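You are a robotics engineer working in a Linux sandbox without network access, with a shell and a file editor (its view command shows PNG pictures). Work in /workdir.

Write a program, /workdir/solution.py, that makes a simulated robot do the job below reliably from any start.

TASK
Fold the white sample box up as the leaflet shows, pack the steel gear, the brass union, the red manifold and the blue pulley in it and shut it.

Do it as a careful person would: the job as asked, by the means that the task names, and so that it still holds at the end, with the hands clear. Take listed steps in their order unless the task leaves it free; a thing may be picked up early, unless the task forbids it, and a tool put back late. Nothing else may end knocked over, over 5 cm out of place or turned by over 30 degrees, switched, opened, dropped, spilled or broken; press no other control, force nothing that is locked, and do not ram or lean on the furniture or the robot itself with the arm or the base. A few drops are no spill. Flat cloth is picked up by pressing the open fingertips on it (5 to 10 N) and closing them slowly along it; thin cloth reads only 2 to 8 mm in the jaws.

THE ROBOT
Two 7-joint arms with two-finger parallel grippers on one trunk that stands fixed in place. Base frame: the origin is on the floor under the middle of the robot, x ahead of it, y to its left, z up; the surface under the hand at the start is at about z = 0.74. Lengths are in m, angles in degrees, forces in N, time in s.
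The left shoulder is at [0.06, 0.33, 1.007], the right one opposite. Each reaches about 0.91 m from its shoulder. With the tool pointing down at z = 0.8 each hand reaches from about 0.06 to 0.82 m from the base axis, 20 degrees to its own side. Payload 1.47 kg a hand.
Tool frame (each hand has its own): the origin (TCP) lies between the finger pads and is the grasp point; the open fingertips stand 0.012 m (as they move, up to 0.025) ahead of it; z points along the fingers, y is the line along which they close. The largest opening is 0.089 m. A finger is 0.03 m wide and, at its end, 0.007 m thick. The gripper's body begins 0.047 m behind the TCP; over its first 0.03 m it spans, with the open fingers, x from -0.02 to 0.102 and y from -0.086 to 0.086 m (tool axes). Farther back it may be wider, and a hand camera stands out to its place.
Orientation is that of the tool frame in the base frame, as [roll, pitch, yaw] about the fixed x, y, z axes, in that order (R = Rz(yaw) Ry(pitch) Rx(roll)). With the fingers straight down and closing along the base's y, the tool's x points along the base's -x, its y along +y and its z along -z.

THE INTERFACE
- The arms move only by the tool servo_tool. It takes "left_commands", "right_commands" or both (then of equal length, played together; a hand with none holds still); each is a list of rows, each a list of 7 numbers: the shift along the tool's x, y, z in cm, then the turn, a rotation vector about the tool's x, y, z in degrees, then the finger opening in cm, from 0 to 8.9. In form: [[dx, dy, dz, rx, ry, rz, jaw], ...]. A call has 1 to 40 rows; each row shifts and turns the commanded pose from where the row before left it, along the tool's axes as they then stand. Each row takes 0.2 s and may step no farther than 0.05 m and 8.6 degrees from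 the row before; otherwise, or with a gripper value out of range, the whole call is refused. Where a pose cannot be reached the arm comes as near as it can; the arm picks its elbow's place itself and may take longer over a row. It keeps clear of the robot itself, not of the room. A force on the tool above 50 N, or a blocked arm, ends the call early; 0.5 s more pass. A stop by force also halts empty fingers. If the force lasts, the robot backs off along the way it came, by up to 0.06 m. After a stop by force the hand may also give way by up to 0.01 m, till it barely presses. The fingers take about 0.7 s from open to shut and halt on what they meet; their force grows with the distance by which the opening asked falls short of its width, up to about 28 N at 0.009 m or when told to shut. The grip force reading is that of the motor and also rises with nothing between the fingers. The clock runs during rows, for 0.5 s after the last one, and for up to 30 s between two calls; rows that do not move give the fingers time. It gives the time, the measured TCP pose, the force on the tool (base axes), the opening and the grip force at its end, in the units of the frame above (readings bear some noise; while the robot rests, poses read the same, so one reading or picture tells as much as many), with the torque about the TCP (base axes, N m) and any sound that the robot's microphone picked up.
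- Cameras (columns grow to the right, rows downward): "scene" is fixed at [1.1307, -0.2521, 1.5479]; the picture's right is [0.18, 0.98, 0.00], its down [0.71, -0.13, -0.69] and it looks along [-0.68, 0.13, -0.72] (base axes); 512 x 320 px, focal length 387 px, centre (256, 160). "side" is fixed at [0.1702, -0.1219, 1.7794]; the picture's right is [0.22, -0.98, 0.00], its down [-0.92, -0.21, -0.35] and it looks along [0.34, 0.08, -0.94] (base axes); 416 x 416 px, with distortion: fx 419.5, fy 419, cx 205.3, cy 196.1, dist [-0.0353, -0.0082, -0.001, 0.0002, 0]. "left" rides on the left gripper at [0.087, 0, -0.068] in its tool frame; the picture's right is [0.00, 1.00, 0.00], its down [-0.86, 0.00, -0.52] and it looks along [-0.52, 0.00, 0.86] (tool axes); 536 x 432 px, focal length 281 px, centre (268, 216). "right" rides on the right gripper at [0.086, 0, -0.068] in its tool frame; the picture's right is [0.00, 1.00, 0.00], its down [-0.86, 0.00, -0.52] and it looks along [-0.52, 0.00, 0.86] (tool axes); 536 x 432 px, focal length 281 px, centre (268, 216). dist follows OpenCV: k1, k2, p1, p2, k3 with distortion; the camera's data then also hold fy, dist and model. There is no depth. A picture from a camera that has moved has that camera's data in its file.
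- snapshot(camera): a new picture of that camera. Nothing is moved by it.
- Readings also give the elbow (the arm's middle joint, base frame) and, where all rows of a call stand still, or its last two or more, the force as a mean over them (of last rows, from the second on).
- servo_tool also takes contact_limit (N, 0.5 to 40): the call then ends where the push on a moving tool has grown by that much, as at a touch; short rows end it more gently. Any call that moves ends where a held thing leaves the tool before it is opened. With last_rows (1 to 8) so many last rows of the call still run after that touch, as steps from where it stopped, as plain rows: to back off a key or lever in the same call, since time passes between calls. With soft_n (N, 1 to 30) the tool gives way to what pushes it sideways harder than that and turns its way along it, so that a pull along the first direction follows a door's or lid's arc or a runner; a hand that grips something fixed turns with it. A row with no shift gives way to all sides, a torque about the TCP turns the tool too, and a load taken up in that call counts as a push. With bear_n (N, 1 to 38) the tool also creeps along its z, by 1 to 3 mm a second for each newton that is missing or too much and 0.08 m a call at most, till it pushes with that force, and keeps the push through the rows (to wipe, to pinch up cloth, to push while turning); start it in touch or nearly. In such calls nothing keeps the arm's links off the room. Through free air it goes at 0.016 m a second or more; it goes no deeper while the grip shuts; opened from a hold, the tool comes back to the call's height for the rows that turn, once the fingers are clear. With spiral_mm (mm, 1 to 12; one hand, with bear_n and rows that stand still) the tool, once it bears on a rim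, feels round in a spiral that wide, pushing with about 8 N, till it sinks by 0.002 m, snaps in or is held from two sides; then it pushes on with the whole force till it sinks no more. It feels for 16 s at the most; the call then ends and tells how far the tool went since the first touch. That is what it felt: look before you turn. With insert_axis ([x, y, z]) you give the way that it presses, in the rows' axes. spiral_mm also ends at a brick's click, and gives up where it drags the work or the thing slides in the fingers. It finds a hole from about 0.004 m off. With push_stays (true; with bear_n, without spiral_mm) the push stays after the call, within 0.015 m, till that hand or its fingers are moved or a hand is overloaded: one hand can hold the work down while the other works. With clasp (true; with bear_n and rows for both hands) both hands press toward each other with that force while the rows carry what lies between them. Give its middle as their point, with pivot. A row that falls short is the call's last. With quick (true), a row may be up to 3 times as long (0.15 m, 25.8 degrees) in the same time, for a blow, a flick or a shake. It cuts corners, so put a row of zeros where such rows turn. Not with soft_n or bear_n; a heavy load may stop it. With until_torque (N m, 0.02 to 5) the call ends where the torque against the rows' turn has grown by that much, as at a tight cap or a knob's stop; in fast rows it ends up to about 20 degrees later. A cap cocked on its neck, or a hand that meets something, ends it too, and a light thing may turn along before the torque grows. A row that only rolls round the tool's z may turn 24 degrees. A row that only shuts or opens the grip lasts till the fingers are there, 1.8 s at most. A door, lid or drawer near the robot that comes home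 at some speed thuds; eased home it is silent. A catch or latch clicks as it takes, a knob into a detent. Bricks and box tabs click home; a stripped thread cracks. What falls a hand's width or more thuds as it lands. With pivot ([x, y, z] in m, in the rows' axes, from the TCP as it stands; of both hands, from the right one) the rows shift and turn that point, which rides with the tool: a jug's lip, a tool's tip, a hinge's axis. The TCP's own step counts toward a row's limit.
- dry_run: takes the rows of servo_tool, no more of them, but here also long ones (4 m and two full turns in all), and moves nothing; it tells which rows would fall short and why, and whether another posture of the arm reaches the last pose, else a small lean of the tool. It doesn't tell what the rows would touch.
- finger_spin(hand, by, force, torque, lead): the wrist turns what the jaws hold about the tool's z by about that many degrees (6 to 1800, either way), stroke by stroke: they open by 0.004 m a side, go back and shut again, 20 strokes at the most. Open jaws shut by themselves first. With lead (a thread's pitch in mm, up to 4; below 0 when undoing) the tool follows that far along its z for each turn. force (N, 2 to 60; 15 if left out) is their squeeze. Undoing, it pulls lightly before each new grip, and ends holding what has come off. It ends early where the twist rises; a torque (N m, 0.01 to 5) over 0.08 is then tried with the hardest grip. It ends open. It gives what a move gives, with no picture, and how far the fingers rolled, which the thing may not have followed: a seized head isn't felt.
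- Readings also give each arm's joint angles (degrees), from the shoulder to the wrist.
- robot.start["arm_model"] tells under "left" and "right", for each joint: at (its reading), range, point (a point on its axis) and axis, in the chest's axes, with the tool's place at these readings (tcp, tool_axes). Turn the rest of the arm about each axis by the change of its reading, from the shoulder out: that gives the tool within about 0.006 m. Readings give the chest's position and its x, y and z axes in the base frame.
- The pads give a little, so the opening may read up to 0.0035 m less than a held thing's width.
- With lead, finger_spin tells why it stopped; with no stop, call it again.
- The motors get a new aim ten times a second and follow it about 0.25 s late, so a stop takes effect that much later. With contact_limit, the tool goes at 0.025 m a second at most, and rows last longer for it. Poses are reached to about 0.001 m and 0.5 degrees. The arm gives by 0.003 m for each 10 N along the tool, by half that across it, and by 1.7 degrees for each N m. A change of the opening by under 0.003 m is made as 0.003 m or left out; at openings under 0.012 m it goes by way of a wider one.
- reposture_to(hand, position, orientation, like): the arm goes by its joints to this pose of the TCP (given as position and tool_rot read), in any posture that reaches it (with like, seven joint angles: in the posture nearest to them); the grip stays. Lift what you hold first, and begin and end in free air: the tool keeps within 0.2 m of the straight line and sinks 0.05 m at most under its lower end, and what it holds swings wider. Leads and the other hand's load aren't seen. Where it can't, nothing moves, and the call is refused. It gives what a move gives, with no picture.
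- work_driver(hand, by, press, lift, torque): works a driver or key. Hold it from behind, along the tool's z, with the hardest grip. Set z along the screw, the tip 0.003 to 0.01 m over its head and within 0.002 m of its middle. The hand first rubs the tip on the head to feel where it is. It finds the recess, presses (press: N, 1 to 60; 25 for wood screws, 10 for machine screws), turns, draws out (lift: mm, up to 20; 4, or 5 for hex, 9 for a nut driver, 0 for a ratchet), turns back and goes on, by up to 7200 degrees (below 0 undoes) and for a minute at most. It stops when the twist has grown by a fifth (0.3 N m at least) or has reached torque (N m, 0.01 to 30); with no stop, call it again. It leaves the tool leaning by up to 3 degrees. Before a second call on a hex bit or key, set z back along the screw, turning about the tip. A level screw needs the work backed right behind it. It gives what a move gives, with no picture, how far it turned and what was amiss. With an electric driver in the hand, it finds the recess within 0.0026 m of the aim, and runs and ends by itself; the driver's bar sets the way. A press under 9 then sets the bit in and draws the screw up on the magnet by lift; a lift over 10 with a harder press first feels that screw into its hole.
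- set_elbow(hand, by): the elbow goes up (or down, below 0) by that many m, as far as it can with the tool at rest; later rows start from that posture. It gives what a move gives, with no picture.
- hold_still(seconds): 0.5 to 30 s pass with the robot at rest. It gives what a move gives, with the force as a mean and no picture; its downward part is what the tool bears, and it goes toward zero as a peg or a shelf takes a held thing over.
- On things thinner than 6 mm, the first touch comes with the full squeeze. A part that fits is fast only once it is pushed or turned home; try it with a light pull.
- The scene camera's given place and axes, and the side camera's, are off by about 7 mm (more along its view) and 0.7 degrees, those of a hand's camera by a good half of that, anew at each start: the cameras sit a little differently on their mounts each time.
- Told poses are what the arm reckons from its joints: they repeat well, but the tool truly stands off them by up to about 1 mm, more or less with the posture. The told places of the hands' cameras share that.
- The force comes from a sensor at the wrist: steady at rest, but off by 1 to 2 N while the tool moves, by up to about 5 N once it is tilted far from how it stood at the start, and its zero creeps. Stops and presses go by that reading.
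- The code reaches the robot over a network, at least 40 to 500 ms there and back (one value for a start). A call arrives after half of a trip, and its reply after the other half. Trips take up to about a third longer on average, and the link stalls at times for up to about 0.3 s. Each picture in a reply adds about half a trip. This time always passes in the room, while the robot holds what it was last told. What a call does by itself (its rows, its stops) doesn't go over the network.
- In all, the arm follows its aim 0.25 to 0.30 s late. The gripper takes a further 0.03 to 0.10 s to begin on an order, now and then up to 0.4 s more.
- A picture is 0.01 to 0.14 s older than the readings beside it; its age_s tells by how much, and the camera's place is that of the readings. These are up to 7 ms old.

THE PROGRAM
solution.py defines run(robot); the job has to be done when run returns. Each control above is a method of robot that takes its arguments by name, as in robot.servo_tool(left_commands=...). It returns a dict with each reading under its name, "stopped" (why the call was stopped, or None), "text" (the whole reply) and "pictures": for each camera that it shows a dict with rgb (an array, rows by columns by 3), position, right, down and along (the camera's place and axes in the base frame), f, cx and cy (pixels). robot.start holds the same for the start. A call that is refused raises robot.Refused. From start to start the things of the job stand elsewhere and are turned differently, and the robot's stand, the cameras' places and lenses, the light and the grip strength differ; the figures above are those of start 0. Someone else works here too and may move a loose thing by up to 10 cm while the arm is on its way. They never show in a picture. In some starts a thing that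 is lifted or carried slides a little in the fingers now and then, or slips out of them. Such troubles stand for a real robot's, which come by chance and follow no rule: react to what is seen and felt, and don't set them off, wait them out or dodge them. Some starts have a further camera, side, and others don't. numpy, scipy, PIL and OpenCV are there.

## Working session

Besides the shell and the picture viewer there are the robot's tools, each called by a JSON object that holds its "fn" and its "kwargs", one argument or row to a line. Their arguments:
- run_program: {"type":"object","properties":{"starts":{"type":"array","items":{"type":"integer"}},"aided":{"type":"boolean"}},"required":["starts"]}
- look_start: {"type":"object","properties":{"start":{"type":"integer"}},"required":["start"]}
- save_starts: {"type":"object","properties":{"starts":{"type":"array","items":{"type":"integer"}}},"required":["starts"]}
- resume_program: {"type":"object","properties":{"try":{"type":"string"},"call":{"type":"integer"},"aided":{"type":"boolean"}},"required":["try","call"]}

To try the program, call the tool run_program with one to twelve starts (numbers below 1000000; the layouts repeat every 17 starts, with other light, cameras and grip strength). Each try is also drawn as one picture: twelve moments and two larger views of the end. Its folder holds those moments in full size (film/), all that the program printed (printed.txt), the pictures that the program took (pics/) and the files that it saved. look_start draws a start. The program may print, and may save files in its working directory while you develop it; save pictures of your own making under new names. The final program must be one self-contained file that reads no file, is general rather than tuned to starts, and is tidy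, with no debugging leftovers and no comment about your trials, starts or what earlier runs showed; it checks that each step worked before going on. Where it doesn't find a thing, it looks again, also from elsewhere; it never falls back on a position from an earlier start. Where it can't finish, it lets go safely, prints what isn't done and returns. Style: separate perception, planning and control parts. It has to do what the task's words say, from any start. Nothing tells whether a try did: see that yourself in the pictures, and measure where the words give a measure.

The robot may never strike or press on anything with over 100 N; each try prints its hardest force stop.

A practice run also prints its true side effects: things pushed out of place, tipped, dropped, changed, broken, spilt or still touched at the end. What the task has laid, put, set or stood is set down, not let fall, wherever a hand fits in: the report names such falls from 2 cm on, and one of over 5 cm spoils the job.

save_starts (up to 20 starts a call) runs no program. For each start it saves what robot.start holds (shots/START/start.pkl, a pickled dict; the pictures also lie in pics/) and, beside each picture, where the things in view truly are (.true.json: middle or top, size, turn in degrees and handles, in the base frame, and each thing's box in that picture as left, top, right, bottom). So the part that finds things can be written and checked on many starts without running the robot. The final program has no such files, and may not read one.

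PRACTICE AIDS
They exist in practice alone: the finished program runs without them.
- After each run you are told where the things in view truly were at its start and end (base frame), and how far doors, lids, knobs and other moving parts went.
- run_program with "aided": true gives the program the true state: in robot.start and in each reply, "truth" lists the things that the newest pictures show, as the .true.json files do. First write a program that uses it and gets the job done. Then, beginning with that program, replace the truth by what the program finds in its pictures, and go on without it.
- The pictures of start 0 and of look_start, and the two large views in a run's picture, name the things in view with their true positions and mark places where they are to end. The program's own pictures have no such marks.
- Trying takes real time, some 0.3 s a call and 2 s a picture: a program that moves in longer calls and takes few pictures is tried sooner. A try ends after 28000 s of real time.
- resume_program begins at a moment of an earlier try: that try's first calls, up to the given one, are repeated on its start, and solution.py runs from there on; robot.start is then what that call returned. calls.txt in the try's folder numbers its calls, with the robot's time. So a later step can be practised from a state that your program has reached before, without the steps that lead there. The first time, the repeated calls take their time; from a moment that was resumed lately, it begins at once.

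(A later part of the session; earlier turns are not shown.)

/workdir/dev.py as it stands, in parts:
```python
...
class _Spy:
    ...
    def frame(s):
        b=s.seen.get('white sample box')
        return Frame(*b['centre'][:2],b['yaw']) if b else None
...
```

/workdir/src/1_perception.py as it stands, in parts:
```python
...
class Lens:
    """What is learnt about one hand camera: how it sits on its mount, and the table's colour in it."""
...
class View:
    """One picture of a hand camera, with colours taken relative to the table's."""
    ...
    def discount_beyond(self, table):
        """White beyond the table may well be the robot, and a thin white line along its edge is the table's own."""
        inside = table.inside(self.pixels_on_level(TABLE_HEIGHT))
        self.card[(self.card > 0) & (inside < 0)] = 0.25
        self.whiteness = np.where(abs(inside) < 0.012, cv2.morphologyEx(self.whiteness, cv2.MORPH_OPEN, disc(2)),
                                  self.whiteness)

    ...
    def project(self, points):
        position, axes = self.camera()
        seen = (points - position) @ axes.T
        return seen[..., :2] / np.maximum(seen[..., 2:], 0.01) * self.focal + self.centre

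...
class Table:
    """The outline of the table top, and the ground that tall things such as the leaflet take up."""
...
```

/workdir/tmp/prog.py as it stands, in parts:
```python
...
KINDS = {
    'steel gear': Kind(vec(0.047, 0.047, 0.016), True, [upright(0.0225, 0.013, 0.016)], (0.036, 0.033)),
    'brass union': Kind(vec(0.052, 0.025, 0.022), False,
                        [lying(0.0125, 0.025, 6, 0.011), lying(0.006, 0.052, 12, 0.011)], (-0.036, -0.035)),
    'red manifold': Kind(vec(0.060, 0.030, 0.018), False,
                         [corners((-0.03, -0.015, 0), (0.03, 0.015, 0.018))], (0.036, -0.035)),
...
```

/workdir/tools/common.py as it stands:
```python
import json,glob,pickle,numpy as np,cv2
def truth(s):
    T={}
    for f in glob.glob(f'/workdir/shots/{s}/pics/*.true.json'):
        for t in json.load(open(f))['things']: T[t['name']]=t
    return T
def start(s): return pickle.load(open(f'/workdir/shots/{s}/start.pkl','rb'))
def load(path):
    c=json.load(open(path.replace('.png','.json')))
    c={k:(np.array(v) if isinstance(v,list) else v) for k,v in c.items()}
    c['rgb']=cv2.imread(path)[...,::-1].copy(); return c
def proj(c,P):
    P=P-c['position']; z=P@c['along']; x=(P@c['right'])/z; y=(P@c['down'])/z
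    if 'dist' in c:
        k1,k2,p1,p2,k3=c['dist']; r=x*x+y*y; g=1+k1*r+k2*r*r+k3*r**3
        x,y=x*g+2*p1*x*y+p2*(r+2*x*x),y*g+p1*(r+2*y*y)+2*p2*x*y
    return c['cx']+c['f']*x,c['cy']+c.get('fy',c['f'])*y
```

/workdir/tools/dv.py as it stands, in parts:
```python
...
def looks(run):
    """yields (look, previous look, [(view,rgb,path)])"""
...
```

```bash
cd /workdir; sed -n 301,600p src/3_control.py
```

```text
            load = self.force(hand) @ arm / np.linalg.norm(arm)
            if load < 3:
                break
            radius -= np.clip((push - load) * 0.0007, -0.003, 0.008)
            lifted = angle
        edge = self.tip(hand, stance)
        self.go(hand, [edge + Z * 0.012, vec(*(edge + 0.01 * outward)[:2], 0.065)], stance)
        if lifted < 32:
            raise Trouble(f'the pad slid off the edge of the {name}')

    def overfold(self, name, start, top, seconds):
        """Pushes a panel that stands at `start` over to `top` and keeps it there, so that its crease sets."""
        crease, panel = CREASES[name], PANELS[name]
        hand, outward, hinge = crease.folder, panel.outward, panel.hinge + crease.push_at
        wide = pad(crease.heading, outward, 12, 0.05)
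        narrow = pad(crease.heading, outward, 12, 0.025) if top > 125 else wide

        def pushing(angle):
            along, inward = up_from(outward, angle)
            if angle < 80:
                tip = hinge + panel.length * along + 0.01 * wide.R[:, 2] - 0.003 * outward
            else:
                tip = hinge + (panel.length - (0.007 if angle > 125 else 0.011)) * along
            return self.frame.pose(tip - CARD / 2 * inward, wide if angle < 80 else narrow)

        first = max(start - 10, 15)
        behind = pushing(first)
        behind = behind._replace(p=behind.p + self.frame.R @ outward * 0.014 - Z * 0.001)
        self.arms.move({hand: [raised(behind, 0.065 - panel.length * sin(first) + 0.01), behind]})
        angles = [*np.arange(first, top - 4, 11), top + 5 * (top > 125)]
        self.arms.move({hand: [pushing(angle) for angle in angles]}, step=0.01, rest=2)
        for _ in range(6):
            arm = self.tip(hand, narrow) - hinge
            angle = np.degrees(np.arctan2(arm[2], arm @ outward) + CARD / 2 / panel.length)
            if angle > top - 1 or np.linalg.norm(self.force(hand)) > 32:
                break
            self.shift(hand, 0.002 * up_from(outward, angle)[1], rest=3)
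        if seconds:
            self.arms.wait(seconds)
        back = [pushing(angle) for angle in np.arange(top - 8, 0.55 * top - 10, -14)]
        self.arms.move({hand: back + [raised(back[-1], 0.06)]})

    def crease(self, name, top, seconds, attempt):
        """Holds the box down and folds one panel: pried up first if it lies flat."""
        crease, panel, start = CREASES[name], PANELS[name], self.box.angles[name]
        self.hold(crease.holder, crease.hold_at, crease.hold_stance, 34, 7 * panel.outward)
        if start < 15:
            self.pry(name, panel.hinge, panel.length, attempt)
        self.overfold(name, start, top, seconds)
        self.arms.let_go(crease.holder, self.HOVER)
        self.part_hands()

    @staticmethod
    def crease_places(name):
        crease, panel = CREASES[name], PANELS[name]
        edge = panel.hinge + crease.pry_at + panel.outward * (panel.length + 0.009)
        folded = panel.hinge + crease.push_at + panel.length * up_from(panel.outward, 150)[0]
        return {crease.holder: [(crease.hold_at, crease.hold_stance)],
                crease.folder: [(edge, pad(crease.heading, panel.outward, 8, 0.05)),
                                (folded, pad(crease.heading, panel.outward, 12, 0.05))]}

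    # ----- The ears -----

    @staticmethod
    def behind_ear(sx, sy, angle, gap=0.0):
        """Where shut fingers touch an ear that is turned in by the angle."""
        along, outer = vec(-sx * sin(angle), sy * cos(angle), 0), vec(sx * cos(angle), sy * sin(angle), 0)
        finger = abs(outer[0]) * (0.0125 if angle < 90 else 0.011) + abs(outer[1]) * 0.015
        radius = 0.038 if 40 <= angle <= 130 else 0.044
        return vec(sx * 0.092, sy * 0.0932, 0.016) + radius * along + (CARD / 2 + finger + gap) * outer

    def ear_places(self, sx, sy):
        sweeper, holder = ('left', 'right') if sy > 0 else ('right', 'left')
        return {holder: [(vec(0, -0.04 * sy, 0), Stance(tool(-90 * sy, -90 * sy, 22), 0.05))],
                sweeper: [(self.behind_ear(sx, sy, angle, 0.012), Stance(tool(90 * sy))) for angle in (-45, 60, 160)]}

    def ease_side(self, hand, sx, sy):
        """Presses a side outward from within. The ears of one that leans in catch on the flat walls."""
        inside, outside = (vec(sx * x, sy * 0.055, 0.036) for x in (0.06, 0.092))
        stance = Stance(tool(90 * sy))
        self.arms.travel({hand: self.poses([inside + Z * 0.06], stance)}, {hand: self.poses([outside], stance)})
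        self.go(hand, [inside, outside, inside, inside + Z * 0.06], stance, step=0.012)

    def sweep_ears(self, sides, sy, top, attempt):
        """Sweeps the ears at one end far into the box, so that they spring back to square."""
        (holder, held), (sweeper, swept) = self.ear_places(sides[0], sy).items()
        stance = swept[0][1]
        self.hold(holder, *held[0], 28)
        for sx in sides:
            if attempt or self.box.angles[f'{SIDES[sx]} side'] > 91.5:
                self.ease_side(sweeper, sx, sy)
            start = self.behind_ear(sx, sy, -48, 0.012)
            self.arms.travel({sweeper: self.poses([start + Z * 0.08], stance)},
                             {sweeper: [self.frame.pose(*place) for place in self.ear_places(sx, sy)[sweeper]]})
            self.go(sweeper, [start], stance)
            if self.go(sweeper, [self.behind_ear(sx, sy, a) for a in range(-45, 46, 15)], stance, contact_limit=7):
                self.go(sweeper, [start], stance)
                raise Trouble('an ear catches on the wall')
            self.go(sweeper, [self.behind_ear(sx, sy, a) for a in (*range(60, top, 15), top)], stance, step=0.01, rest=1)
            self.go(sweeper, [self.behind_ear(sx, sy, a) for a in range(top, top - 86, -17)], stance, step=0.01)
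            self.shift(sweeper, Z * 0.08)
        self.arms.let_go(holder, self.HOVER)
        self.part_hands()

    # ----- The front wall -----

    @staticmethod
    def on_inner_wall(wall, roll, radius):
        """A point on the inner wall's outer face, the front wall at `wall` and the two bent by `roll`."""
        along, inward = up_from(-Y, wall + roll)
        return PANELS['front wall'].hinge + 0.0545 * up_from(-Y, wall)[0] + radius * along - CARD / 2 * inward

    def lift_front(self):
        """Raises the front wall and the pried-up inner wall to about half way."""
        self.go('right', [vec(0, -0.213, 0.06), vec(0, -0.213, 0.0035)], pad(0, -Y, 20, 0.05))
        poses = []
        for wall in (0, 8, 18, 30, 45, 60, 72):
            stance = pad(0, -Y, 20 - max(wall - 40, 0) / 2, 0.05)
            poses.append(self.frame.pose(self.on_inner_wall(wall, 26, 0.052) + 0.014 * stance.R[:, 2], stance))
        self.arms.move({'right': poses}, step=0.006, rest=1)
        edge = self.on_inner_wall(45, 20, 0.052)
        self.go('right', [edge + 0.012 * stance.R[:, 2], edge + vec(0, -0.005, 0.025)], stance)

    def roll_front(self):
        """Pushes the front wall upright and its inner wall over till that lies level."""
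        stance = Stance(tool(0), 0.0, (0, -0.006, 0))
        self.go('right', [vec(0, -0.199, 0.11), vec(0, -0.199, 0.045)], stance)
        self.go('right', [self.on_inner_wall(a, 30, 0.052) + vec(0, -0.007, -0.021) for a in (40, 55)], stance,
                step=0.01)
        path = [(75, 35), (90, 35), (92, 45), (92, 60), (92, 75), (92, 90)]
        self.go('right', [self.on_inner_wall(*angles, 0.032) for angles in path], stance, step=0.006, rest=1)
        self.arms.move({'right': [self.astride(-12, 0.032, -0.108)]}, step=0.003, rest=2)
        self.arms.move({'right': [self.astride(5, 0.036, -0.103)]}, step=0.004, rest=1)

    def raise_front(self, wall):
        """Pushes a front wall whose inner wall is rolled over already upright again."""
        stance, poses = pad(0, -Y, 30, 0.05), []
        for angle in np.linspace(wall - 12, 90, 8):
            along, inward = up_from(-Y, angle)
            tip = 0.054 * along + 0.012 * stance.R[:, 2] if angle < 60 else 0.042 * along
            poses.append(self.frame.pose(PANELS['front wall'].hinge + tip - CARD / 2 * inward, stance))
        self.arms.move({'right': [raised(poses[0], 0.07)] + poses}, step=0.008, rest=1)

    def astride(self, angle, radius, behind):
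        """Jaws across the upright front wall: one pad at `behind`, one on the inner wall as it points down."""
        tip = vec(0, -0.0898, 0.0526) + radius * up_from(Y, -angle)[0] + CARD / 2 * up_from(Y, -angle)[1]
        jaw = tip[1] - behind
        return self.frame.pose(tip, Stance(tool(0), jaw, (0, -jaw / 2, 0)))

    def tuck_front(self):
        """Folds the inner wall down and squeezes it against the front wall."""
        arms = self.arms
        for angle, radius in ((20, 0.036), (35, 0.04), (45, 0.045), (57, 0.046), (62, 0.051)):
            arms.move({'right': [self.astride(angle, radius, -0.0985)]}, step=0.004, rest=1)
            if np.linalg.norm(arms.force('right')) > 18:
                raise Trouble('the inner wall does not go down')
        height = 0.007
        for jaw in (0.027, 0.022, 0.017, 0.013, 0.0) + (0.022, 0.0) * 4:
            self.go('right', [vec(0, -0.0985 + max(jaw, 0.009) / 2, height)], Stance(tool(0), jaw), step=0.002,
                    rest=2 if jaw else 8)
            is_tucked = arms.pose('right').jaw < 0.012
            if is_tucked and not jaw:
                break
            height += np.clip(self.force('right')[2] + 2, -2, 6) * 0.0004
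        self.go('right', [vec(0, -0.0932, height)], Stance(tool(0), 0.04), rest=2)
        self.shift('right', Z * 0.08)
        if not is_tucked:
            raise Trouble('the inner wall is not squeezed home')

    def press_tabs(self, x):
        """Presses on the top of the front wall, which sends the tabs into their slots."""
        self.go('right', [vec(x, -0.088, 0.09), vec(x, -0.088, 0.062)], Stance(tool(0)))
        if self.arms.touch('right', 0.015):
            for force in (8, 12, 16, 22, 28):
                if self.arms.clicks < 2:
                    self.arms.bear({'right': force * Z}, rounds=1)
        self.arms.let_go('right', 0.05)

    def front_places(self):
        places = self.crease_places('inner wall')
        places['right'] += [(vec(0, -0.213, 0), pad(0, -Y, 20, 0.05)), (vec(0, -0.205, 0.11), Stance(tool(0))),
                            (vec(0, -0.205, 0.04), Stance(tool(0))), (vec(0, -0.093, 0.01), Stance(tool(0)))]
        return places

    def lock_front(self, attempt):
        crease, angles = CREASES['inner wall'], self.box.angles
        wall, roll = angles['front wall'], angles['wall top'] + angles['inner wall']
        self.hold(crease.holder, crease.hold_at, crease.hold_stance, 34, -5 * Y)
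        if wall + roll < 12:
            self.pry('inner wall', vec(0, -0.151, 0), 0.052, attempt)
        if wall < 20:
            self.lift_front()
        if roll < 80:
            self.roll_front()
        else:
            self.raise_front(wall)
        self.tuck_front()
        for x in (0, 0.05, -0.05):
            self.press_tabs(x)
            if self.arms.clicks >= 2:
                break
        self.arms.let_go(crease.holder, self.HOVER)
        self.part_hands()

    # ----- The lid -----

    IN_TRAY = (vec(0, 0.02, 0), Stance(tool(0, -90, 20)))
    ON_FRONT_WALL = (vec(0, -0.093, 0.048), Stance(tool(-90, -90, 15)))
    LID_PUSHER = Stance(tool(90, 90, 25), 0.0, (-0.015, 0, 0))
    TUCKER = Stance(tool(-90, -90, 15), 0.0, (-0.015, 0, 0))

    @staticmethod
    def on_lid(wall, lid, radius):
        """A point in the lid's plane, the back wall at `wall` and the lid bent on by `lid`."""
        back = PANELS['back wall']
        return back.hinge + back.length * up_from(Y, wall)[0] + radius * up_from(Y, wall + lid)[0]

    def on_flap(self, wall, lid, flap, jaw, radius=0.021, pull=0.0):
        """The point and stance of jaws round the flap."""
        tip = self.on_lid(wall, lid, 0.184 + pull) + radius * up_from(Y, wall + lid + flap)[0]
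        return tip, Stance(tool(0, -90, wall + lid + flap - 90), jaw)

    def lift_places(self):
        wall, lid, flap = (self.box.angles[name] for name in ('back wall', 'lid', 'flap'))
        return {'right': [self.IN_TRAY], 'left': [self.on_flap(wall, lid, flap, 0.03, 0.08),
                                                  self.on_flap(wall, lid, flap, 0.0), self.on_flap(62, 0, flap, 0.0)]}

    def lift_lid(self, top):
        """Creases the back wall by lifting the lid at its flap, pulled taut so that its own crease stays straight."""
        wall, lid, flap = (self.box.angles[name] for name in ('back wall', 'lid', 'flap'))

        def way(walls, lid, *grip, **pull):
            return [self.frame.pose(*self.on_flap(angle, lid, flap + 3, *grip, **pull)) for angle in walls]

        self.hold('right', *self.IN_TRAY, 32, -4 * Y)
        self.arms.move({'left': way([wall], lid, 0.03, 0.08) + way([wall], lid, 0.03)})
        self.arms.move({'left': way([wall], lid, 0.0)}, rest=3)
        if self.arms.pose('left').jaw > CARD / 3:
            self.arms.move({'left': way(np.linspace(wall + lid, top, 9), 0, 0.0, pull=0.005)}, step=0.012, rest=1)
            wall, lid = 0.48 * top, 0
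            self.arms.move({'left': way(np.linspace(top, wall, 5), lid, 0.0)}, step=0.012, rest=1)
        self.arms.move({'left': way([wall], lid, 0.04) + way([wall], lid, 0.04, 0.09)})
        self.arms.let_go('right', self.HOVER)

    def push_lid(self, path, step=0.015):
        """Pushes the lid from outside through these (back wall, lid, radius) settings."""
        points = []
        for wall, lid, radius in path:
            point = self.on_lid(wall, lid, radius) - CARD / 2 * up_from(Y, wall + lid)[1]
            points.append(point + 0.025 * self.LID_PUSHER.R[:, 2] * (wall + lid < 60))
        self.go('left', points, self.LID_PUSHER, step=step, rest=1)

    def shut_places(self):
        pushed = [vec(0, 0.41, 0), self.on_lid(10, 0, 0.183), self.on_lid(90, 20, 0.13), self.on_lid(90, 90, 0.13)]
        return {'right': [self.ON_FRONT_WALL, (vec(0, -0.14, 0.087), self.TUCKER), (vec(0, -0.084, 0.066), self.TUCKER),
                          (vec(0, -0.14, 0.08), self.TUCKER)],
                'left': [(point, self.LID_PUSHER) for point in pushed]}

    def swing_lid_up(self):
        """Raises the back wall from under the lid, the right hand holding the box."""
        self.hold('right', *self.ON_FRONT_WALL, 15)
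        self.go('left', [vec(0, 0.39, 0.12), vec(0, 0.365, 0.02)], self.LID_PUSHER)
        self.push_lid([(10, 0, 0.183), (15, 4, 0.183), (20, 8, 0.183), (28, 12, 0.183), (36, 14, 0.183),
                       (44, 15, 0.18), (54, 15, 0.16), (64, 15, 0.15), (74, 15, 0.14), (84, 15, 0.135),
                       (90, 20, 0.13), (90, 32, 0.13)])
        self.arms.let_go('right', 0.02)

    def shut_lid(self):
        """Brings the lid down, steers its flap behind the front wall and presses it home."""
        tucker = self.TUCKER
        self.go('right', [vec(0, -0.14, 0.087)], tucker)
        self.push_lid([(90, lid, 0.13) for lid in (40, 48, 56, 62, 66)], step=0.01)
        points = []
        for flap in range(50, 101, 10):
            along, inward = up_from(Y, 158 + flap)
            points.append(self.on_lid(90, 68, 0.183) + 0.044 * along - CARD / 2 * inward + 0.012 * tucker.R[:, 2])
        self.go('right', points + [vec(0, -0.0835, 0.066)], tucker, step=0.005, rest=1)
        self.push_lid([(90, lid, 0.13) for lid in (70, 73, 76, 79)], step=0.004)
        self.go('right', [vec(0, -0.14, 0.08)], tucker)
        for lid in (82, 84, 86, 87, 88, 89, 90, 91):
            self.push_lid([(90, lid, 0.13)], step=0.004)
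            if self.force('left')[2] > 10:
                break
        self.shift('left', Z * 0.015, rest=1)
        self.shift('left', vec(0, 0.05, 0.1))
```

```bash
cd /workdir; cat src/4_job.py; cat dev.py; cat tools/build.sh; ps aux | grep evp | head -12
```

```text
# =============================================================================
# The job
# =============================================================================

def angles_between(name, low, high):
    return [{name: angle} for angle in np.arange(low, high + 1, 3.0)]


class Eyes:
    """Takes the hand cameras to where they see, and keeps what they have seen."""

    def __init__(self, robot, arms):
        self.robot, self.arms = robot, arms
        self.lenses = {hand: Lens() for hand in HANDS}
        self.box, self.table, self.parts = None, None, {}

    def view(self, hand):
        picture = self.robot.snapshot(camera=hand)['pictures'][hand]
        view = View(picture, self.lenses[hand], self.arms.pose(hand).jaw)
        if self.table:
            view.discount_beyond(self.table)
        return view

    def views_from(self, frame, **cameras):
        """Pictures with the cameras at these (x, y, height, heading) of the frame, the fingers down."""
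        goals = {}
        for hand, (*point, heading) in cameras.items():
            R = frame.R @ tool(heading)
            goal = Pose(frame.point(point) - R @ CAMERA_ON_TOOL, R, 0.0)
            aim = self.arms.aim[hand]
            over = Pose(vec(*goal.p[:2], max(goal.p[2], aim.p[2])), tool(heading_and_lean(aim.R)[0]), 0.0)
            goals[hand] = [self.arms.chains[hand].within_reach(pose) for pose in (over, goal)]
        try:
            self.arms.travel(goals, rest=3, leeway=0.1)
        except Trouble as trouble:
            print(f'on the way to look: {trouble}')
        self.arms.take_measured(*cameras)
        return [self.view(hand) for hand in cameras]

    def survey(self):
        """Finds the blank, the table and the parts, and how the cameras sit on the hands."""
        ground = Frame(0.52, 0, 0)
        views = self.views_from(ground, left=(0, 0.44, 0.39, 90), right=(0, -0.1, 0.39, 90))
        views += self.views_from(ground, right=(0, 0.08, 0.39, 90))
        views += self.views_from(ground, right=(0, -0.24, 0.39, -90))
        views += self.views_from(ground, left=(0, 0.14, 0.39, -90))
        box = search_box(views, Box(ground.moved(dy=0.05)), 0.22, 66, 0.01)
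        box = fit_box(views, box, {}, list(self.lenses.values()))
        if agreement(views, box) < 0.7:
            raise Trouble('the flat box is not to be seen')
        self.box, self.table = box, Table(views, box)
        self.arms.bounds = {hand: abs(end) + 0.005 for hand, end in self.table.ends.items()}
        self.note_parts(views)

    def note_parts(self, views):
        """Updates the parts that the views show, and returns their names."""
        seen = set()
        for name in KINDS:
            found = [part for view in views if (part := find_part(view, name, self.box, self.table))]
            if not found:
                continue
            seen.add(name)
            new, old = max(found, key=lambda part: part.fit), self.parts.get(name)
            is_half_hidden = (old and new.fit < old.fit - 0.15
                              and np.linalg.norm(new.frame.origin - old.frame.origin) < 0.015)
            if not is_half_hidden:
                self.parts[name] = new
        return seen

    def look_at_box(self, expected=None, unsure=(), across=0.0):
        """Measures the box anew. It should have the `expected` angles; `across` shifts the cameras sideways.

        Folds are only trusted from the planned viewpoints, so a box that has moved is looked at again.
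        """
        box, found = self.box.folded(expected or {}), None
        for height, aside in ((0.31, across), (0.33, across), (0.39, 0.03 - across)):
            views = self.views_from(box.frame, left=(aside, 0.41, height, 90), right=(aside, -0.23, height, -90))
            found = track_box(views, box, unsure) or found
            if found and (not unsure or found.frame.is_near(box.frame, 0.015, 4)):
                break
            box = box.placed((found or box).frame)
        if not found:
            raise Trouble('the box is not to be made out')
        self.box = found

    def box_is_still_there(self):
        return agreement([self.view(hand) for hand in HANDS], self.box) > 0.62

    def look_for_part(self, name):
        """Looks over the table from several places till the part is seen."""
        ground, end = Frame(0, 0, 0), self.table.ends['right']
        x, y, _ = self.box.frame.origin
        for camera in ((x, -0.12, 0.39, 90), (x + 0.14, -0.06, 0.39, 90), (x - 0.08, end + 0.2, 0.39, -90),
                       (x + 0.2, end + 0.25, 0.39, 0), (x, y - 0.1, 0.31, -90)):
            if name in self.note_parts(self.views_from(ground, right=camera)):
                return
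        raise Trouble(f'the {name} is not to be seen')


class Job:
    """The steps in their order. Each is checked, and tried again where it has not worked."""

    TRIES = 5

    def __init__(self, robot):
        self.robot = robot
        self.arms = Arms(robot)
        self.eyes = Eyes(robot, self.arms)
        self.spot = None

    def angle(self, name):
        return self.eyes.box.angles[name]

    def withdraw(self):
        self.arms.withdraw(TABLE_HEIGHT + 0.13)

    def repeat(self, goal, is_done, act, check):
        """Acts and checks till the goal is reached."""
        for attempt in range(self.TRIES):
            if is_done():
                return
            try:
                act(attempt)
            except Trouble as trouble:
                print(f'{goal}: {trouble}')
                self.withdraw()
            check()
        if not is_done():
            raise Trouble(f'{goal} did not work')

    def folder_over(self, places, at_spot=True):
        """Brings the hands over their places, which `places` tells for a folder, and sees the box still there."""
        for has_looked_again in (False, True):
            if at_spot:
                self.slide_to_spot(0.035, 10)
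            folder = Folder(self.arms, self.eyes.box, self.eyes.table)
            folder.hover(places(folder))
            if has_looked_again or self.eyes.box_is_still_there():
                return folder
            folder.part_hands()
            self.eyes.look_at_box()

    def slide_to_spot(self, distance, angle):
        def places(folder):
            return folder.drag_places(self.spot)

        self.repeat('sliding the box', lambda: self.eyes.box.frame.is_near(self.spot, distance, angle),
                    lambda attempt: self.folder_over(places, at_spot=False).drag(self.spot), self.eyes.look_at_box)

    # ----- Carrying parts -----

    def obstacles(self, name):
        others = [part for part in self.eyes.parts.values() if part.name != name]
        return others, obstacles(self.eyes.table, self.eyes.box, others)

    def lane(self, pose):
        """A pose on the way to or from a part at which the hand is clear of the leaflet and the wall."""
        x = min(pose.p[0], self.eyes.box.frame.origin[0], 0.5)
        return pose._replace(p=vec(x, max(pose.p[1], self.eyes.table.ends['right'] + 0.11), pose.p[2]))

    def plan_grasp(self, name):
        return grasps_for(self.eyes.parts[name], self.obstacles(name)[1], self.eyes.table,
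                          self.arms.chains['right'])[0]

    def go_over(self, name):
        """Brings the right hand over the part, looking again on arrival. Returns the grasp for it."""
        arms, eyes = self.arms, self.eyes
        for _ in range(3):
            if name not in eyes.parts:
                eyes.look_for_part(name)
            grasp = self.plan_grasp(name)
            over = raised(grasp.pose, HAND_HEIGHT)._replace(jaw=grasp.opening)
            arms.travel({'right': [self.lane(arms.aim['right']), self.lane(over), over]}, {'right': [grasp.pose]}, rest=3)
            arms.take_measured('right')
            if name not in eyes.note_parts([eyes.view('right')]):
                del eyes.parts[name]
                continue
            grasp = self.plan_grasp(name)
            if np.linalg.norm(grasp.pose.p[:2] - over.p[:2]) < 0.02:
                return grasp
        raise Trouble(f'the {name} is not found under the hand')

    def pick_up(self, name, grasp, goal):
        """Takes the part and lifts it, in a posture from which it can be carried to the goal."""
        arms, ready = self.arms, grasp.pose._replace(jaw=grasp.opening)
        arms.travel({'right': [raised(ready, HAND_HEIGHT), raised(ready, 0.028)]},
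                    {'right': [ready, self.lane(ready), self.lane(goal), goal]})
        if arms.move({'right': [ready]}, contact_limit=5):
            raise Trouble(f'the fingers met something beside the {name}')
        arms.grip('right', 0.0)
        if arms.pose('right').jaw < 0.01:
            raise Trouble(f'the fingers missed the {name}')
        arms.carrying = True
        arms.shift('right', Z * carry_height(grasp.pose, self.eyes.box), step=0.02)

    def set_down(self, pose):
        """Carries the part over the pose and lowers it till it stands."""
        arms = self.arms
        pose = pose._replace(jaw=0.0)
        way = carry_way(arms.aim['right'], pose, self.eyes.box)
        arms.travel({'right': [self.lane(arms.aim['right']), self.lane(way[0])] + way})
        arms.move({'right': [raised(pose, 0.025)]}, step=0.02, rest=1)
        width = arms.pose('right').jaw
        if width < 0.01:
            raise Trouble('the part slipped out of the fingers')
        arms.touch('right', 0.03)
        arms.carrying = False
        arms.grip('right', width + 0.01)
        arms.shift('right', Z * HAND_HEIGHT)

    def carry(self, name, to_box):
        """Takes the part into the box, or else to a free place. Tells whether it went into the box."""
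        eyes = self.eyes
        try:
            grasp = self.go_over(name)
            part, is_packed = eyes.parts[name], to_box and grasp.is_plain
            if is_packed:
                goal = packing_pose(name, grasp, eyes.box.frame)
                x, y, z = eyes.box.frame.point((*KINDS[name].place, 0))
                landed = Frame(x, y, eyes.box.frame.yaw, z)
            else:
                chain = self.arms.chains['right']
                shift = choose_parking(part, grasp, *self.obstacles(name), eyes.table, chain, self.spot)
                goal, landed = grasp.pose._replace(p=grasp.pose.p + shift), part.frame.moved(*shift[:2])
            self.pick_up(name, grasp, goal)
            self.set_down(goal)
            eyes.parts[name] = part._replace(frame=landed)
            return is_packed
        except Trouble as trouble:
            print(f'{name}: {trouble}')
            self.arms.carrying = False
            self.arms.grip('right', max(self.arms.aim['right'].jaw, self.arms.pose('right').jaw + 0.01))
            self.withdraw()
            eyes.parts.pop(name, None)
            eyes.look_for_part(name)
        return False

    def park_left(self):
        pose = self.eyes.box.frame.pose((0, 0.36, 0.24), Stance(tool(90)))
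        self.arms.travel({'left': [self.arms.chains['left'].within_reach(pose)]}, leeway=0.1)

    # ----- The steps -----

    def make_room(self):
        """Chooses where to fold, takes parts out of the way and slides the blank there."""
        eyes = self.eyes
        eyes.survey()
        self.park_left()
        for name in KINDS:
            if name not in eyes.parts:
                eyes.look_for_part(name)
        self.spot = spot = choose_spot(eyes.table, eyes.parts.values(), self.arms.chains, TABLE_HEIGHT)
        for name in KINDS:
            self.repeat(f'taking the {name} out of the way',
                        lambda: not in_the_way(eyes.parts[name], spot) and not swept(eyes.parts[name], eyes.box, spot),
                        lambda attempt: self.carry(name, to_box=False), lambda: None)
        eyes.look_at_box()
        self.slide_to_spot(0.008, 3)

    def crease(self, name, least, top, seconds):
        """Folds a panel over to `top`, from where it springs back to `least` or a little more."""
        ears = [ear for ear in PANELS if PANELS[ear].parent == name and 'ear' in ear]

        def act(attempt):
            self.folder_over(lambda folder: folder.crease_places(name)).crease(name, top, seconds, attempt)

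        def check():
            unsure = [angles_between(name, 0, 130)] + [angles_between(ear, -60, 30) for ear in ears]
            self.eyes.look_at_box({name: least + 6, **dict.fromkeys(ears, -35)}, unsure, -0.06 * PANELS[name].outward[0])

        self.repeat(f'folding the {name}', lambda: self.angle(name) >= least, act, check)

    def fold_sides(self):
        for which in SIDES.values():
            self.crease(f'{which} side', 86, 156, 10)

    def fold_ears(self):
        for sy, top in ((-1, 166), (1, 160)):
            ears = {sx: f'{which} {ENDS[sy]} ear' for sx, which in SIDES.items()}

            def left_out():
                return [sx for sx, ear in ears.items() if self.angle(ear) < 50]

            def act(attempt):
                sides = left_out()
                self.folder_over(lambda folder: folder.ear_places(sides[0], sy)).sweep_ears(sides, sy, top, attempt)

            def check():
                self.eyes.look_at_box(dict.fromkeys(ears.values(), 85),
                                      [angles_between(ear, -60, 90) for ear in ears.values()])

            self.repeat(f'turning the {ENDS[sy]} ears in', lambda: not left_out(), act, check)

    def lock_front(self):
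        sprung = [{'front wall': wall, 'wall top': 0.7 * roll, 'inner wall': 0.3 * roll}
                  for wall in range(0, 56, 5) for roll in range(0, 121, 10)]

        def act(attempt):
            self.folder_over(Folder.front_places).lock_front(attempt)

        def check():
            has_clicked = self.arms.clicks >= 2
            self.eyes.look_at_box(LOCKED, [] if has_clicked else [[LOCKED] + sprung])

        self.repeat('locking the front wall', lambda: self.eyes.box.is_locked(), act, check)

    def crease_lid(self):
        """The wings must stand a little past square, to slip in. The flap is left springy, as it holds the lid."""
        for which in SIDES.values():
            self.crease(f'{which} wing', 91, 159, 10)
        self.crease('flap', 44, 108, 0)

    def lift_lid(self):
        def act(attempt):
            self.folder_over(Folder.lift_places, at_spot=self.angle('back wall') < 3).lift_lid(62 + 3 * attempt)

        def check():
            self.eyes.look_at_box({'back wall': 30}, [angles_between('back wall', 0, 54), angles_between('lid', -9, 30)])

        self.repeat('creasing the back wall', lambda: self.angle('back wall') > 18, act, check)

    def pack(self):
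        self.park_left()
        for name in KINDS:
            for _ in range(2 * self.TRIES):
                if self.carry(name, to_box=True):
                    break
            else:
                raise Trouble(f'the {name} does not get into the box')
        self.eyes.look_at_box()

    def shut(self):
        shut = {'back wall': 89, 'lid': 92, 'flap': 88}
        ajar = [{'back wall': wall, 'lid': lid, 'flap': 60} for wall in range(10, 91, 5) for lid in range(0, 86, 5)]

        def act(attempt):
            folder = self.folder_over(Folder.shut_places, at_spot=False)
            folder.swing_lid_up()
            folder.shut_lid()

        self.repeat('shutting the lid', lambda: self.angle('back wall') + self.angle('lid') > 174, act,
                    lambda: self.eyes.look_at_box(shut, [[shut] + ajar]))

    def run(self):
        steps = [('laying the blank ready', self.make_room), ('folding the sides up', self.fold_sides),
                 ('turning the ears in', self.fold_ears), ('locking the front wall', self.lock_front),
                 ('creasing the wings and the flap', self.crease_lid), ('lifting the lid', self.lift_lid),
                 ('packing the parts', self.pack), ('shutting the lid', self.shut)]
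        for index, (_, step) in enumerate(steps):
            try:
                step()
            except (Trouble, self.robot.Refused) as trouble:
                print(f'Stopped: {trouble}. Not done: {", ".join(what for what, _ in steps[index:])}.')
                self.withdraw()
                return
        print('The box is folded, packed and shut.')


def run(robot):
    Job(robot).run()


# ---------------- development harness (not part of the program) ----------------
import sys as _sys, pickle as _pickle, time as _time, traceback as _tb
_AB={'right side':'far side','left side':'near side','right lid wing':'far wing','left lid wing':'near wing','lid flap':'flap',
     'right front ear':'far front ear','left front ear':'near front ear','right back ear':'far back ear','left back ear':'near back ear'}
_short=lambda n:''.join(w[0] for w in n.split()).upper().replace('F','f',1) if n.startswith('far') else ''.join(w[0] for w in n.split()).upper()
class _Spy:
    def __init__(s,robot):
        s.r=robot; s.Refused=robot.Refused; s.start=_prepare(robot) if '_prepare' in globals() else robot.start; s.seen={}; s.fresh=set(); s.f=open('log.txt','w'); s.job=None; s.t=0; s.n=0; s.looks=[]; s.q=[]; s.take(robot.start)
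    def take(s,r):
        s.fresh=set()
        for t in r.get('truth') or []:
            n=t['name'].replace('white sample box ',''); n=_AB.get(n,n); o=s.seen.get(n)
            if o and 'centre' in t and 'now' not in t and np.linalg.norm(np.subtract(o['centre'],t['centre']))>0.02 and not (s.job and s.job.arms.carrying): s.log('   MOVED',n,o['centre'],t['centre'],o.get('yaw'),t.get('yaw'))
            s.seen[n]=t; s.fresh.add(n)
    def log(s,*a): print(*a,file=s.f); s.f.flush()
    def frame(s):
        b=s.seen.get('white sample box')
        return Frame(*b['centre'][:2],b['yaw']) if b else None
    def angles(s): return ' '.join(f"{_short(n)}{'=' if n in s.fresh else '~'}{t['now']:.0f}" for n,t in s.seen.items() if abs(t.get('now',0))>0.5)
    def __getattr__(s,name):
        def call(**k):
            r=getattr(s.r,name)(**k); s.take(r); s.n+=1
            if name=='snapshot': s.log(s.n,'snap',k['camera']); return r
            if name=='dry_run': return r
            s.t=r['time']; F=s.frame() or Frame(0,0,0); fr=_sys._getframe(1); w=[]
            while fr and len(w)<2:
                if fr.f_code.co_name not in ('move','go','clear_rows','shift','<lambda>','act','wrapped','push_lid'): w.append(fr.f_code.co_name)
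                fr=fr.f_back
            hs=[h for h in HANDS if h+'_commands' in k or k.get('hand')==h]; txt=''
            for h in hs:
                R=Rotation.from_euler('xyz',r[h+'_tool_rot'],degrees=True).as_matrix(); tip=np.array(r[h+'_position'])+R[:,2]*tip_depth(min(max(r[h+'_width'],0),.089)); q=np.array(r[h+'_joint angles']); c=s.job.arms.chains[h]
                txt+=' |%s %s F%s w%.0f o%.0f s%.0f'%(h[0],np.round(F.local(tip)*1000,1).tolist(),np.round(np.array(r[h+'_ft_force'])@F.R,1).tolist(),r[h+'_width']*1000,1000*(s.job.arms.bounds[h]-c.outermost(q)) if h=='right' else 0,c.slack(q))
            for h in HANDS:
                if h not in hs and h in s.job.arms.pressing and w[0] in ('pry','tuck_front','lift_lid'): txt+=' H%s'%np.round(np.array(r[h+'_ft_force'])@F.R).astype(int).tolist()
            s.q.append((s.n,w[0],{h:(r[h+'_position'],r[h+'_tool_rot'],r[h+'_width'],r[h+'_joint angles']) for h in HANDS},k))
            ex=[l for l in r['text'].split('\n') if 'short' in l or 'heard' in l]
            s.log(s.n,'%.0f'%s.t,'<'.join(w),txt.replace(', ',' '),'|',*np.round(F.origin[:2]*1000).astype(int),F.yaw,s.angles(),'STOP '+r['stopped'][:90] if r['stopped'] else '',*ex)
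            return r
        return call
def _wrap(cls,name,after):
    old=getattr(cls,name)
    def wrapped(self,*a,**k):
        try: return old(self,*a,**k)
        finally: after(self,*a,**k)
    setattr(cls,name,wrapped)
_views=[]
def run(robot):
    spy=_Spy(robot); job=spy.job=Job(spy); t0=_time.time(); views=[]
    _print=print
    def say(*a): spy.log('##',*a); _print(*a)
    globals()['print']=lambda *a,**k:_print(*a,**k) if k else say(*a)
    oldview=Eyes.view
    def view(self,hand):
        v=oldview(self,hand); views.append((spy.n,hand,self.arms.pose(hand).jaw)); return v
    Eyes.view=view
    def looked(e,*a,**k):
        if not e.box: return
        b=e.box; F=spy.frame(); d=(b.frame.origin-F.origin)[:2]*1000 if F else np.zeros(2)
        spy.log('## look %.0f %.0f %.1f err %.1f %.1f %.1f'%(*b.frame.origin[:2]*1000,b.frame.yaw,*d,b.frame.yaw-(F.yaw if F else 0)),' '.join('%s %.0f/%s%.0f'%(_short(n),v,'' if n in spy.fresh else '~',spy.seen.get(n,{}).get('now',np.nan)) for n,v in b.angles.items() if v))
        spy.looks.append(dict(n=spy.n,views=list(views),args=a,frame=(*b.frame.origin[:2],b.frame.yaw),angles=b.angles,truth=dict(spy.seen),lens={h:(l.mount,l.table_colour) for h,l in e.lenses.items()})); views.clear()
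    _wrap(Eyes,'look_at_box',looked); _wrap(Eyes,'survey',looked)
    def parts(e,*a):
        spy.log('## parts',*['%s %s %.0f fit %.2f;'%(n.split()[1],np.round((p.frame.origin-spy.seen[n]['centre'])[:2]*1000,1).tolist() if n in spy.seen else p.frame.origin.round(3),0 if KINDS[n].is_round or n not in spy.seen else (p.frame.yaw-spy.seen[n]['yaw']+90)%180-90,p.fit) for n,p in e.parts.items()])
    _wrap(Eyes,'note_parts',parts)
    oldag=agreement
    def ag(v,b):
        a=oldag(v,b); spy.log('   agreement %.2f'%a); return a
    globals()['agreement']=ag
    oldspot=choose_spot
    def spot(t,*a):
        f=oldspot(t,*a); spy.log('## spot',f.origin.round(3),f.yaw,'edge %.3f'%t.outline[:,0].min(),t.ends); return f
    globals()['choose_spot']=spot
    import os; spy.log('## cwd',os.getcwd())
    try: _dev(job) if '_dev' in globals() else job.run()
    except Exception: say(_tb.format_exc()[-900:])
    say('t %.0f calls %d real %.0f'%(spy.t,spy.n,_time.time()-t0),spy.angles())
    _pickle.dump(dict(looks=spy.looks,q=spy.q),open('dev.pkl','wb'))
#!/bin/bash
# build.sh [dev]: joins the parts into solution.py
cd /workdir; cat src/[0-9]_*.py > tmp/prog.py
if [ -n "$1" ]; then cat tmp/prog.py "$@" > solution.py; else cp tmp/prog.py solution.py; fi
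python3 -m pyflakes solution.py 2>/dev/null; python3 -c "import ast;ast.parse(open('/workdir/solution.py').read())"; wc -l solution.py
agent     7777  0.0  0.0   4320  2676 ?        S    01:35   0:00 grep evp
```

```bash
cd /workdir; kill -- -$(cat /tmp/bash_jobs.1000/8f2a6f80ea4a/pid); sleep 1; ps aux | grep evp | grep -v grep | wc -l; free -m; cat tools/dv.py | head -50; ls runs | grep -E '^04[25]' | wc -l
```

```text
0
               total        used        free      shared  buff/cache   available
Mem:            3984         291        3778          13          77        3693
Swap:              0           0           0
import sys,time; sys.path[:0]=['/workdir/tools','/workdir/tmp']
from common import *; from prog import *; from mont import mont
np.set_printoptions(precision=2,suppress=True,linewidth=200)
def draw(v,rgb,box,k=2):
    im=np.ascontiguousarray(rgb[...,::-1]); im[~v.clear]//=2; im=cv2.resize(im,None,fx=k,fy=k,interpolation=cv2.INTER_CUBIC)
    e=outline_in(v,box); p=v.project(in_space(box,e)); o=edge_offsets(v,p,e.across,3)
    for q,d in zip(p,o): cv2.circle(im,tuple(np.round(((q+0.5)*k-0.5)*16).astype(int)),int(11*k),(0,200,0) if abs(d)<1 else (0,0,255),-1,cv2.LINE_AA,4)
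    return im
def tmap(t):
    im=np.dstack([(t.room_distances<0)*255,(t.edge_distances>0)*120,(t.edge_distances>0)*160]).astype('u1'); return np.ascontiguousarray(im.transpose(1,0,2)[::-1,::-1])
def looks(run):
    """yields (look, previous look, [(view,rgb,path)])"""
    d=pickle.load(open(f'/workdir/runs/{run}/dev.pkl','rb')); pics=sorted(p for p in glob.glob(f'/workdir/runs/{run}/pics/*.png') if '/000_' not in p)
    pics.sort(key=lambda p:int(p.split('/')[-1].split('_')[0])); k=0; prev=None
    for L in d['looks']:
        lens={}
        for h,(m,c) in L['lens'].items(): lens[h]=Lens(); lens[h].mount=m; lens[h].table_colour=c
        vs=[]
        for n,h,jaw in L['views']:
            c=load(pics[k]); assert h in pics[k]; vs.append((View(c,lens[h],jaw),c['rgb'],pics[k])); k+=1
        L['box']=Box(Frame(*L['frame']),L['angles']); yield L,prev,vs; prev=L
16
```

```bash
cd /workdir; tools/build.sh dev.py; cat > tools/evp.py <<'EOF'
# offline check of find_part on stored pictures: old against new
from dv import *
import glob,prog_old,multiprocessing as mp
cv2.setNumThreads(1)
NAMES=sys.argv[2].split(',') if len(sys.argv)>2 else list(KINDS)
def one(r):
    r=r.split('/')[-1]; out=[]; t=None
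    if 'resume' in r: return []
    for L,prev,vs in looks(r):
        if t is None:
            if len(vs)<5: return []
            L0=L; t=Table([v for v,_,_ in vs[:5]],L0['box'])
        for i,(v,rgb,p) in enumerate(vs):
            if prev and 'left' in p.split('/')[-1]: continue
            if prev and len(vs)<=4 and L['angles']['back wall']<10 and prev['angles']['far side']>0: continue
            if prev: v.discount_beyond(t)
            box=L['box'] if not prev or i>=len(vs)-2 else prev['box']
            for n in NAMES:
                n=[k for k in KINDS if n in k][0]
                T=[np.array(x['truth'][n]['centre'][:2]) for x in (L,prev or L,L0) if n in x['truth']]
                res=[]
                for f in (prog_old.find_part,find_part):
                    a=f(v,n,box,t); res.append(None if not a else (1000*min([np.linalg.norm(a.frame.origin[:2]-q) for q in T]+[9]),a.fit,a.frame.origin[:2]))
                out.append((r,p.split('/')[-1],n,*res))
    return out
R=sum(mp.Pool(2).map(one,sorted(glob.glob('/workdir/runs/'+sys.argv[1])),1),[])
pickle.dump(R,open('/workdir/tmp/evp.pkl','wb'))
for n in KINDS:
    X_=[x for x in R if x[2]==n]
    if not X_: continue
    for k,lab in ((3,'old'),(4,'new')):
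        g=[x[k] for x in X_ if x[k] and x[k][0]<12]; b=[x for x in X_ if x[k] and x[k][0]>=12]
        print(n,lab,'good',len(g),'err',np.percentile([a[0] for a in g],[50,95,100]),'fit',np.percentile([a[1] for a in g],[0,5,50]),'bad',len(b))
    print('   bad new:',[(x[0][4:],x[1][:-4],int(x[4][0]),round(x[4][1],2)) for x in X_ if x[4] and x[4][0]>=12][:14])
    print('   lost:',[(x[0][4:],x[1][:-4],round(x[3][1],2)) for x in X_ if x[3] and x[3][0]<12 and not x[4]][:14])
EOF
time timeout 550 tools/py tools/evp.py '04[25]_*'
```

```text
1969 solution.py
steel gear old good 64 err [1.27 3.67 5.48] fit [0.84 0.89 0.92] bad 16
steel gear new good 68 err [1.16 3.86 6.03] fit [0.82 0.87 0.92] bad 14
   bad new: [('start13', '043_right', 524, np.float64(0.5)), ('start13', '047_right', 538, np.float64(0.63)), ('start13', '068_right', 455, np.float64(0.5)), ('start13', '122_right', 537, np.float64(0.47)), ('start8', '012_right', 667, np.float64(0.46)), ('start10', '028_left', 645, np.float64(0.5)), ('start12', '021_right', 248, np.float64(0.5)), ('start14', '031_left', 740, np.float64(0.58)), ('start14', '324_right', 1061, np.float64(0.5)), ('start14', '329_right', 1064, np.float64(0.51)), ('start2', '441_right', 241, np.float64(0.89)), ('start5', '038_right', 383, np.float64(0.5)), ('start5', '075_right', 420, np.float64(0.61)), ('start8', '019_right', 668, np.float64(0.5))]
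   lost: []
brass union old good 110 err [ 1.39  4.02 10.4 ] fit [0.47 0.66 0.79] bad 5
brass union new good 110 err [ 1.39  4.02 10.4 ] fit [0.47 0.66 0.79] bad 5
   bad new: [('start3', '559_right', 112, np.float64(0.81)), ('start3', '562_right', 112, np.float64(0.87)), ('start3', '577_right', 52, np.float64(0.8)), ('start3', '587_right', 70, np.float64(0.8)), ('start3', '590_right', 69, np.float64(0.83))]
   lost: []
red manifold old good 87 err [1.47 3.1  4.44] fit [0.84 0.87 0.92] bad 6
red manifold new good 87 err [1.47 3.1  4.44] fit [0.84 0.87 0.92] bad 6
   bad new: [('start13', '539_right', 161, np.float64(0.92)), ('start10', '482_right', 81, np.float64(0.9)), ('start10', '485_right', 81, np.float64(0.95)), ('start10', '499_right', 38, np.float64(0.92)), ('start10', '512_right', 37, np.float64(0.96)), ('start10', '514_right', 36, np.float64(0.95))]
   lost: []
blue pulley old good 63 err [1.22 3.4  6.51] fit [0.86 0.88 0.93] bad 0
blue pulley new good 63 err [1.22 3.4  6.51] fit [0.86 0.88 0.93] bad 0
   bad new: []
   lost: []
real	1m35.141s
user	2m41.961s
sys	0m13.010s
```

```bash
cd /workdir; cat > tmp/v1.py <<'EOF'
from dv import *
R=pickle.load(open('/workdir/tmp/evp.pkl','rb'))
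B=[x for x in R if x[2]=='steel gear' and x[4] and x[4][0]>=12]
ims=[]
for r,p,n,o,a in B:
    c=load(f'/workdir/runs/{r}/pics/{p}'); im=np.ascontiguousarray(c['rgb'][...,::-1])
    L=Lens(); v=View(c,L,0); q=v.project(np.array([[*a[2],0.755]]))[0]
    cv2.circle(im,tuple(int(t) for t in q),30,(0,0,255),2); cv2.putText(im,f'{r[4:]} {p} {a[1]:.2f}',(5,20),0,0.7,(0,255,0),2)
    ims.append(cv2.resize(im,None,fx=.6,fy=.6,interpolation=cv2.INTER_AREA))
while len(ims)%5: ims.append(ims[0]*0)
cv2.imwrite('/workdir/tmp/v.png',np.vstack([np.hstack(ims[i:i+5]) for i in range(0,len(ims),5)]))
EOF
tools/py tmp/v1.py
```

```text
(no output)
```

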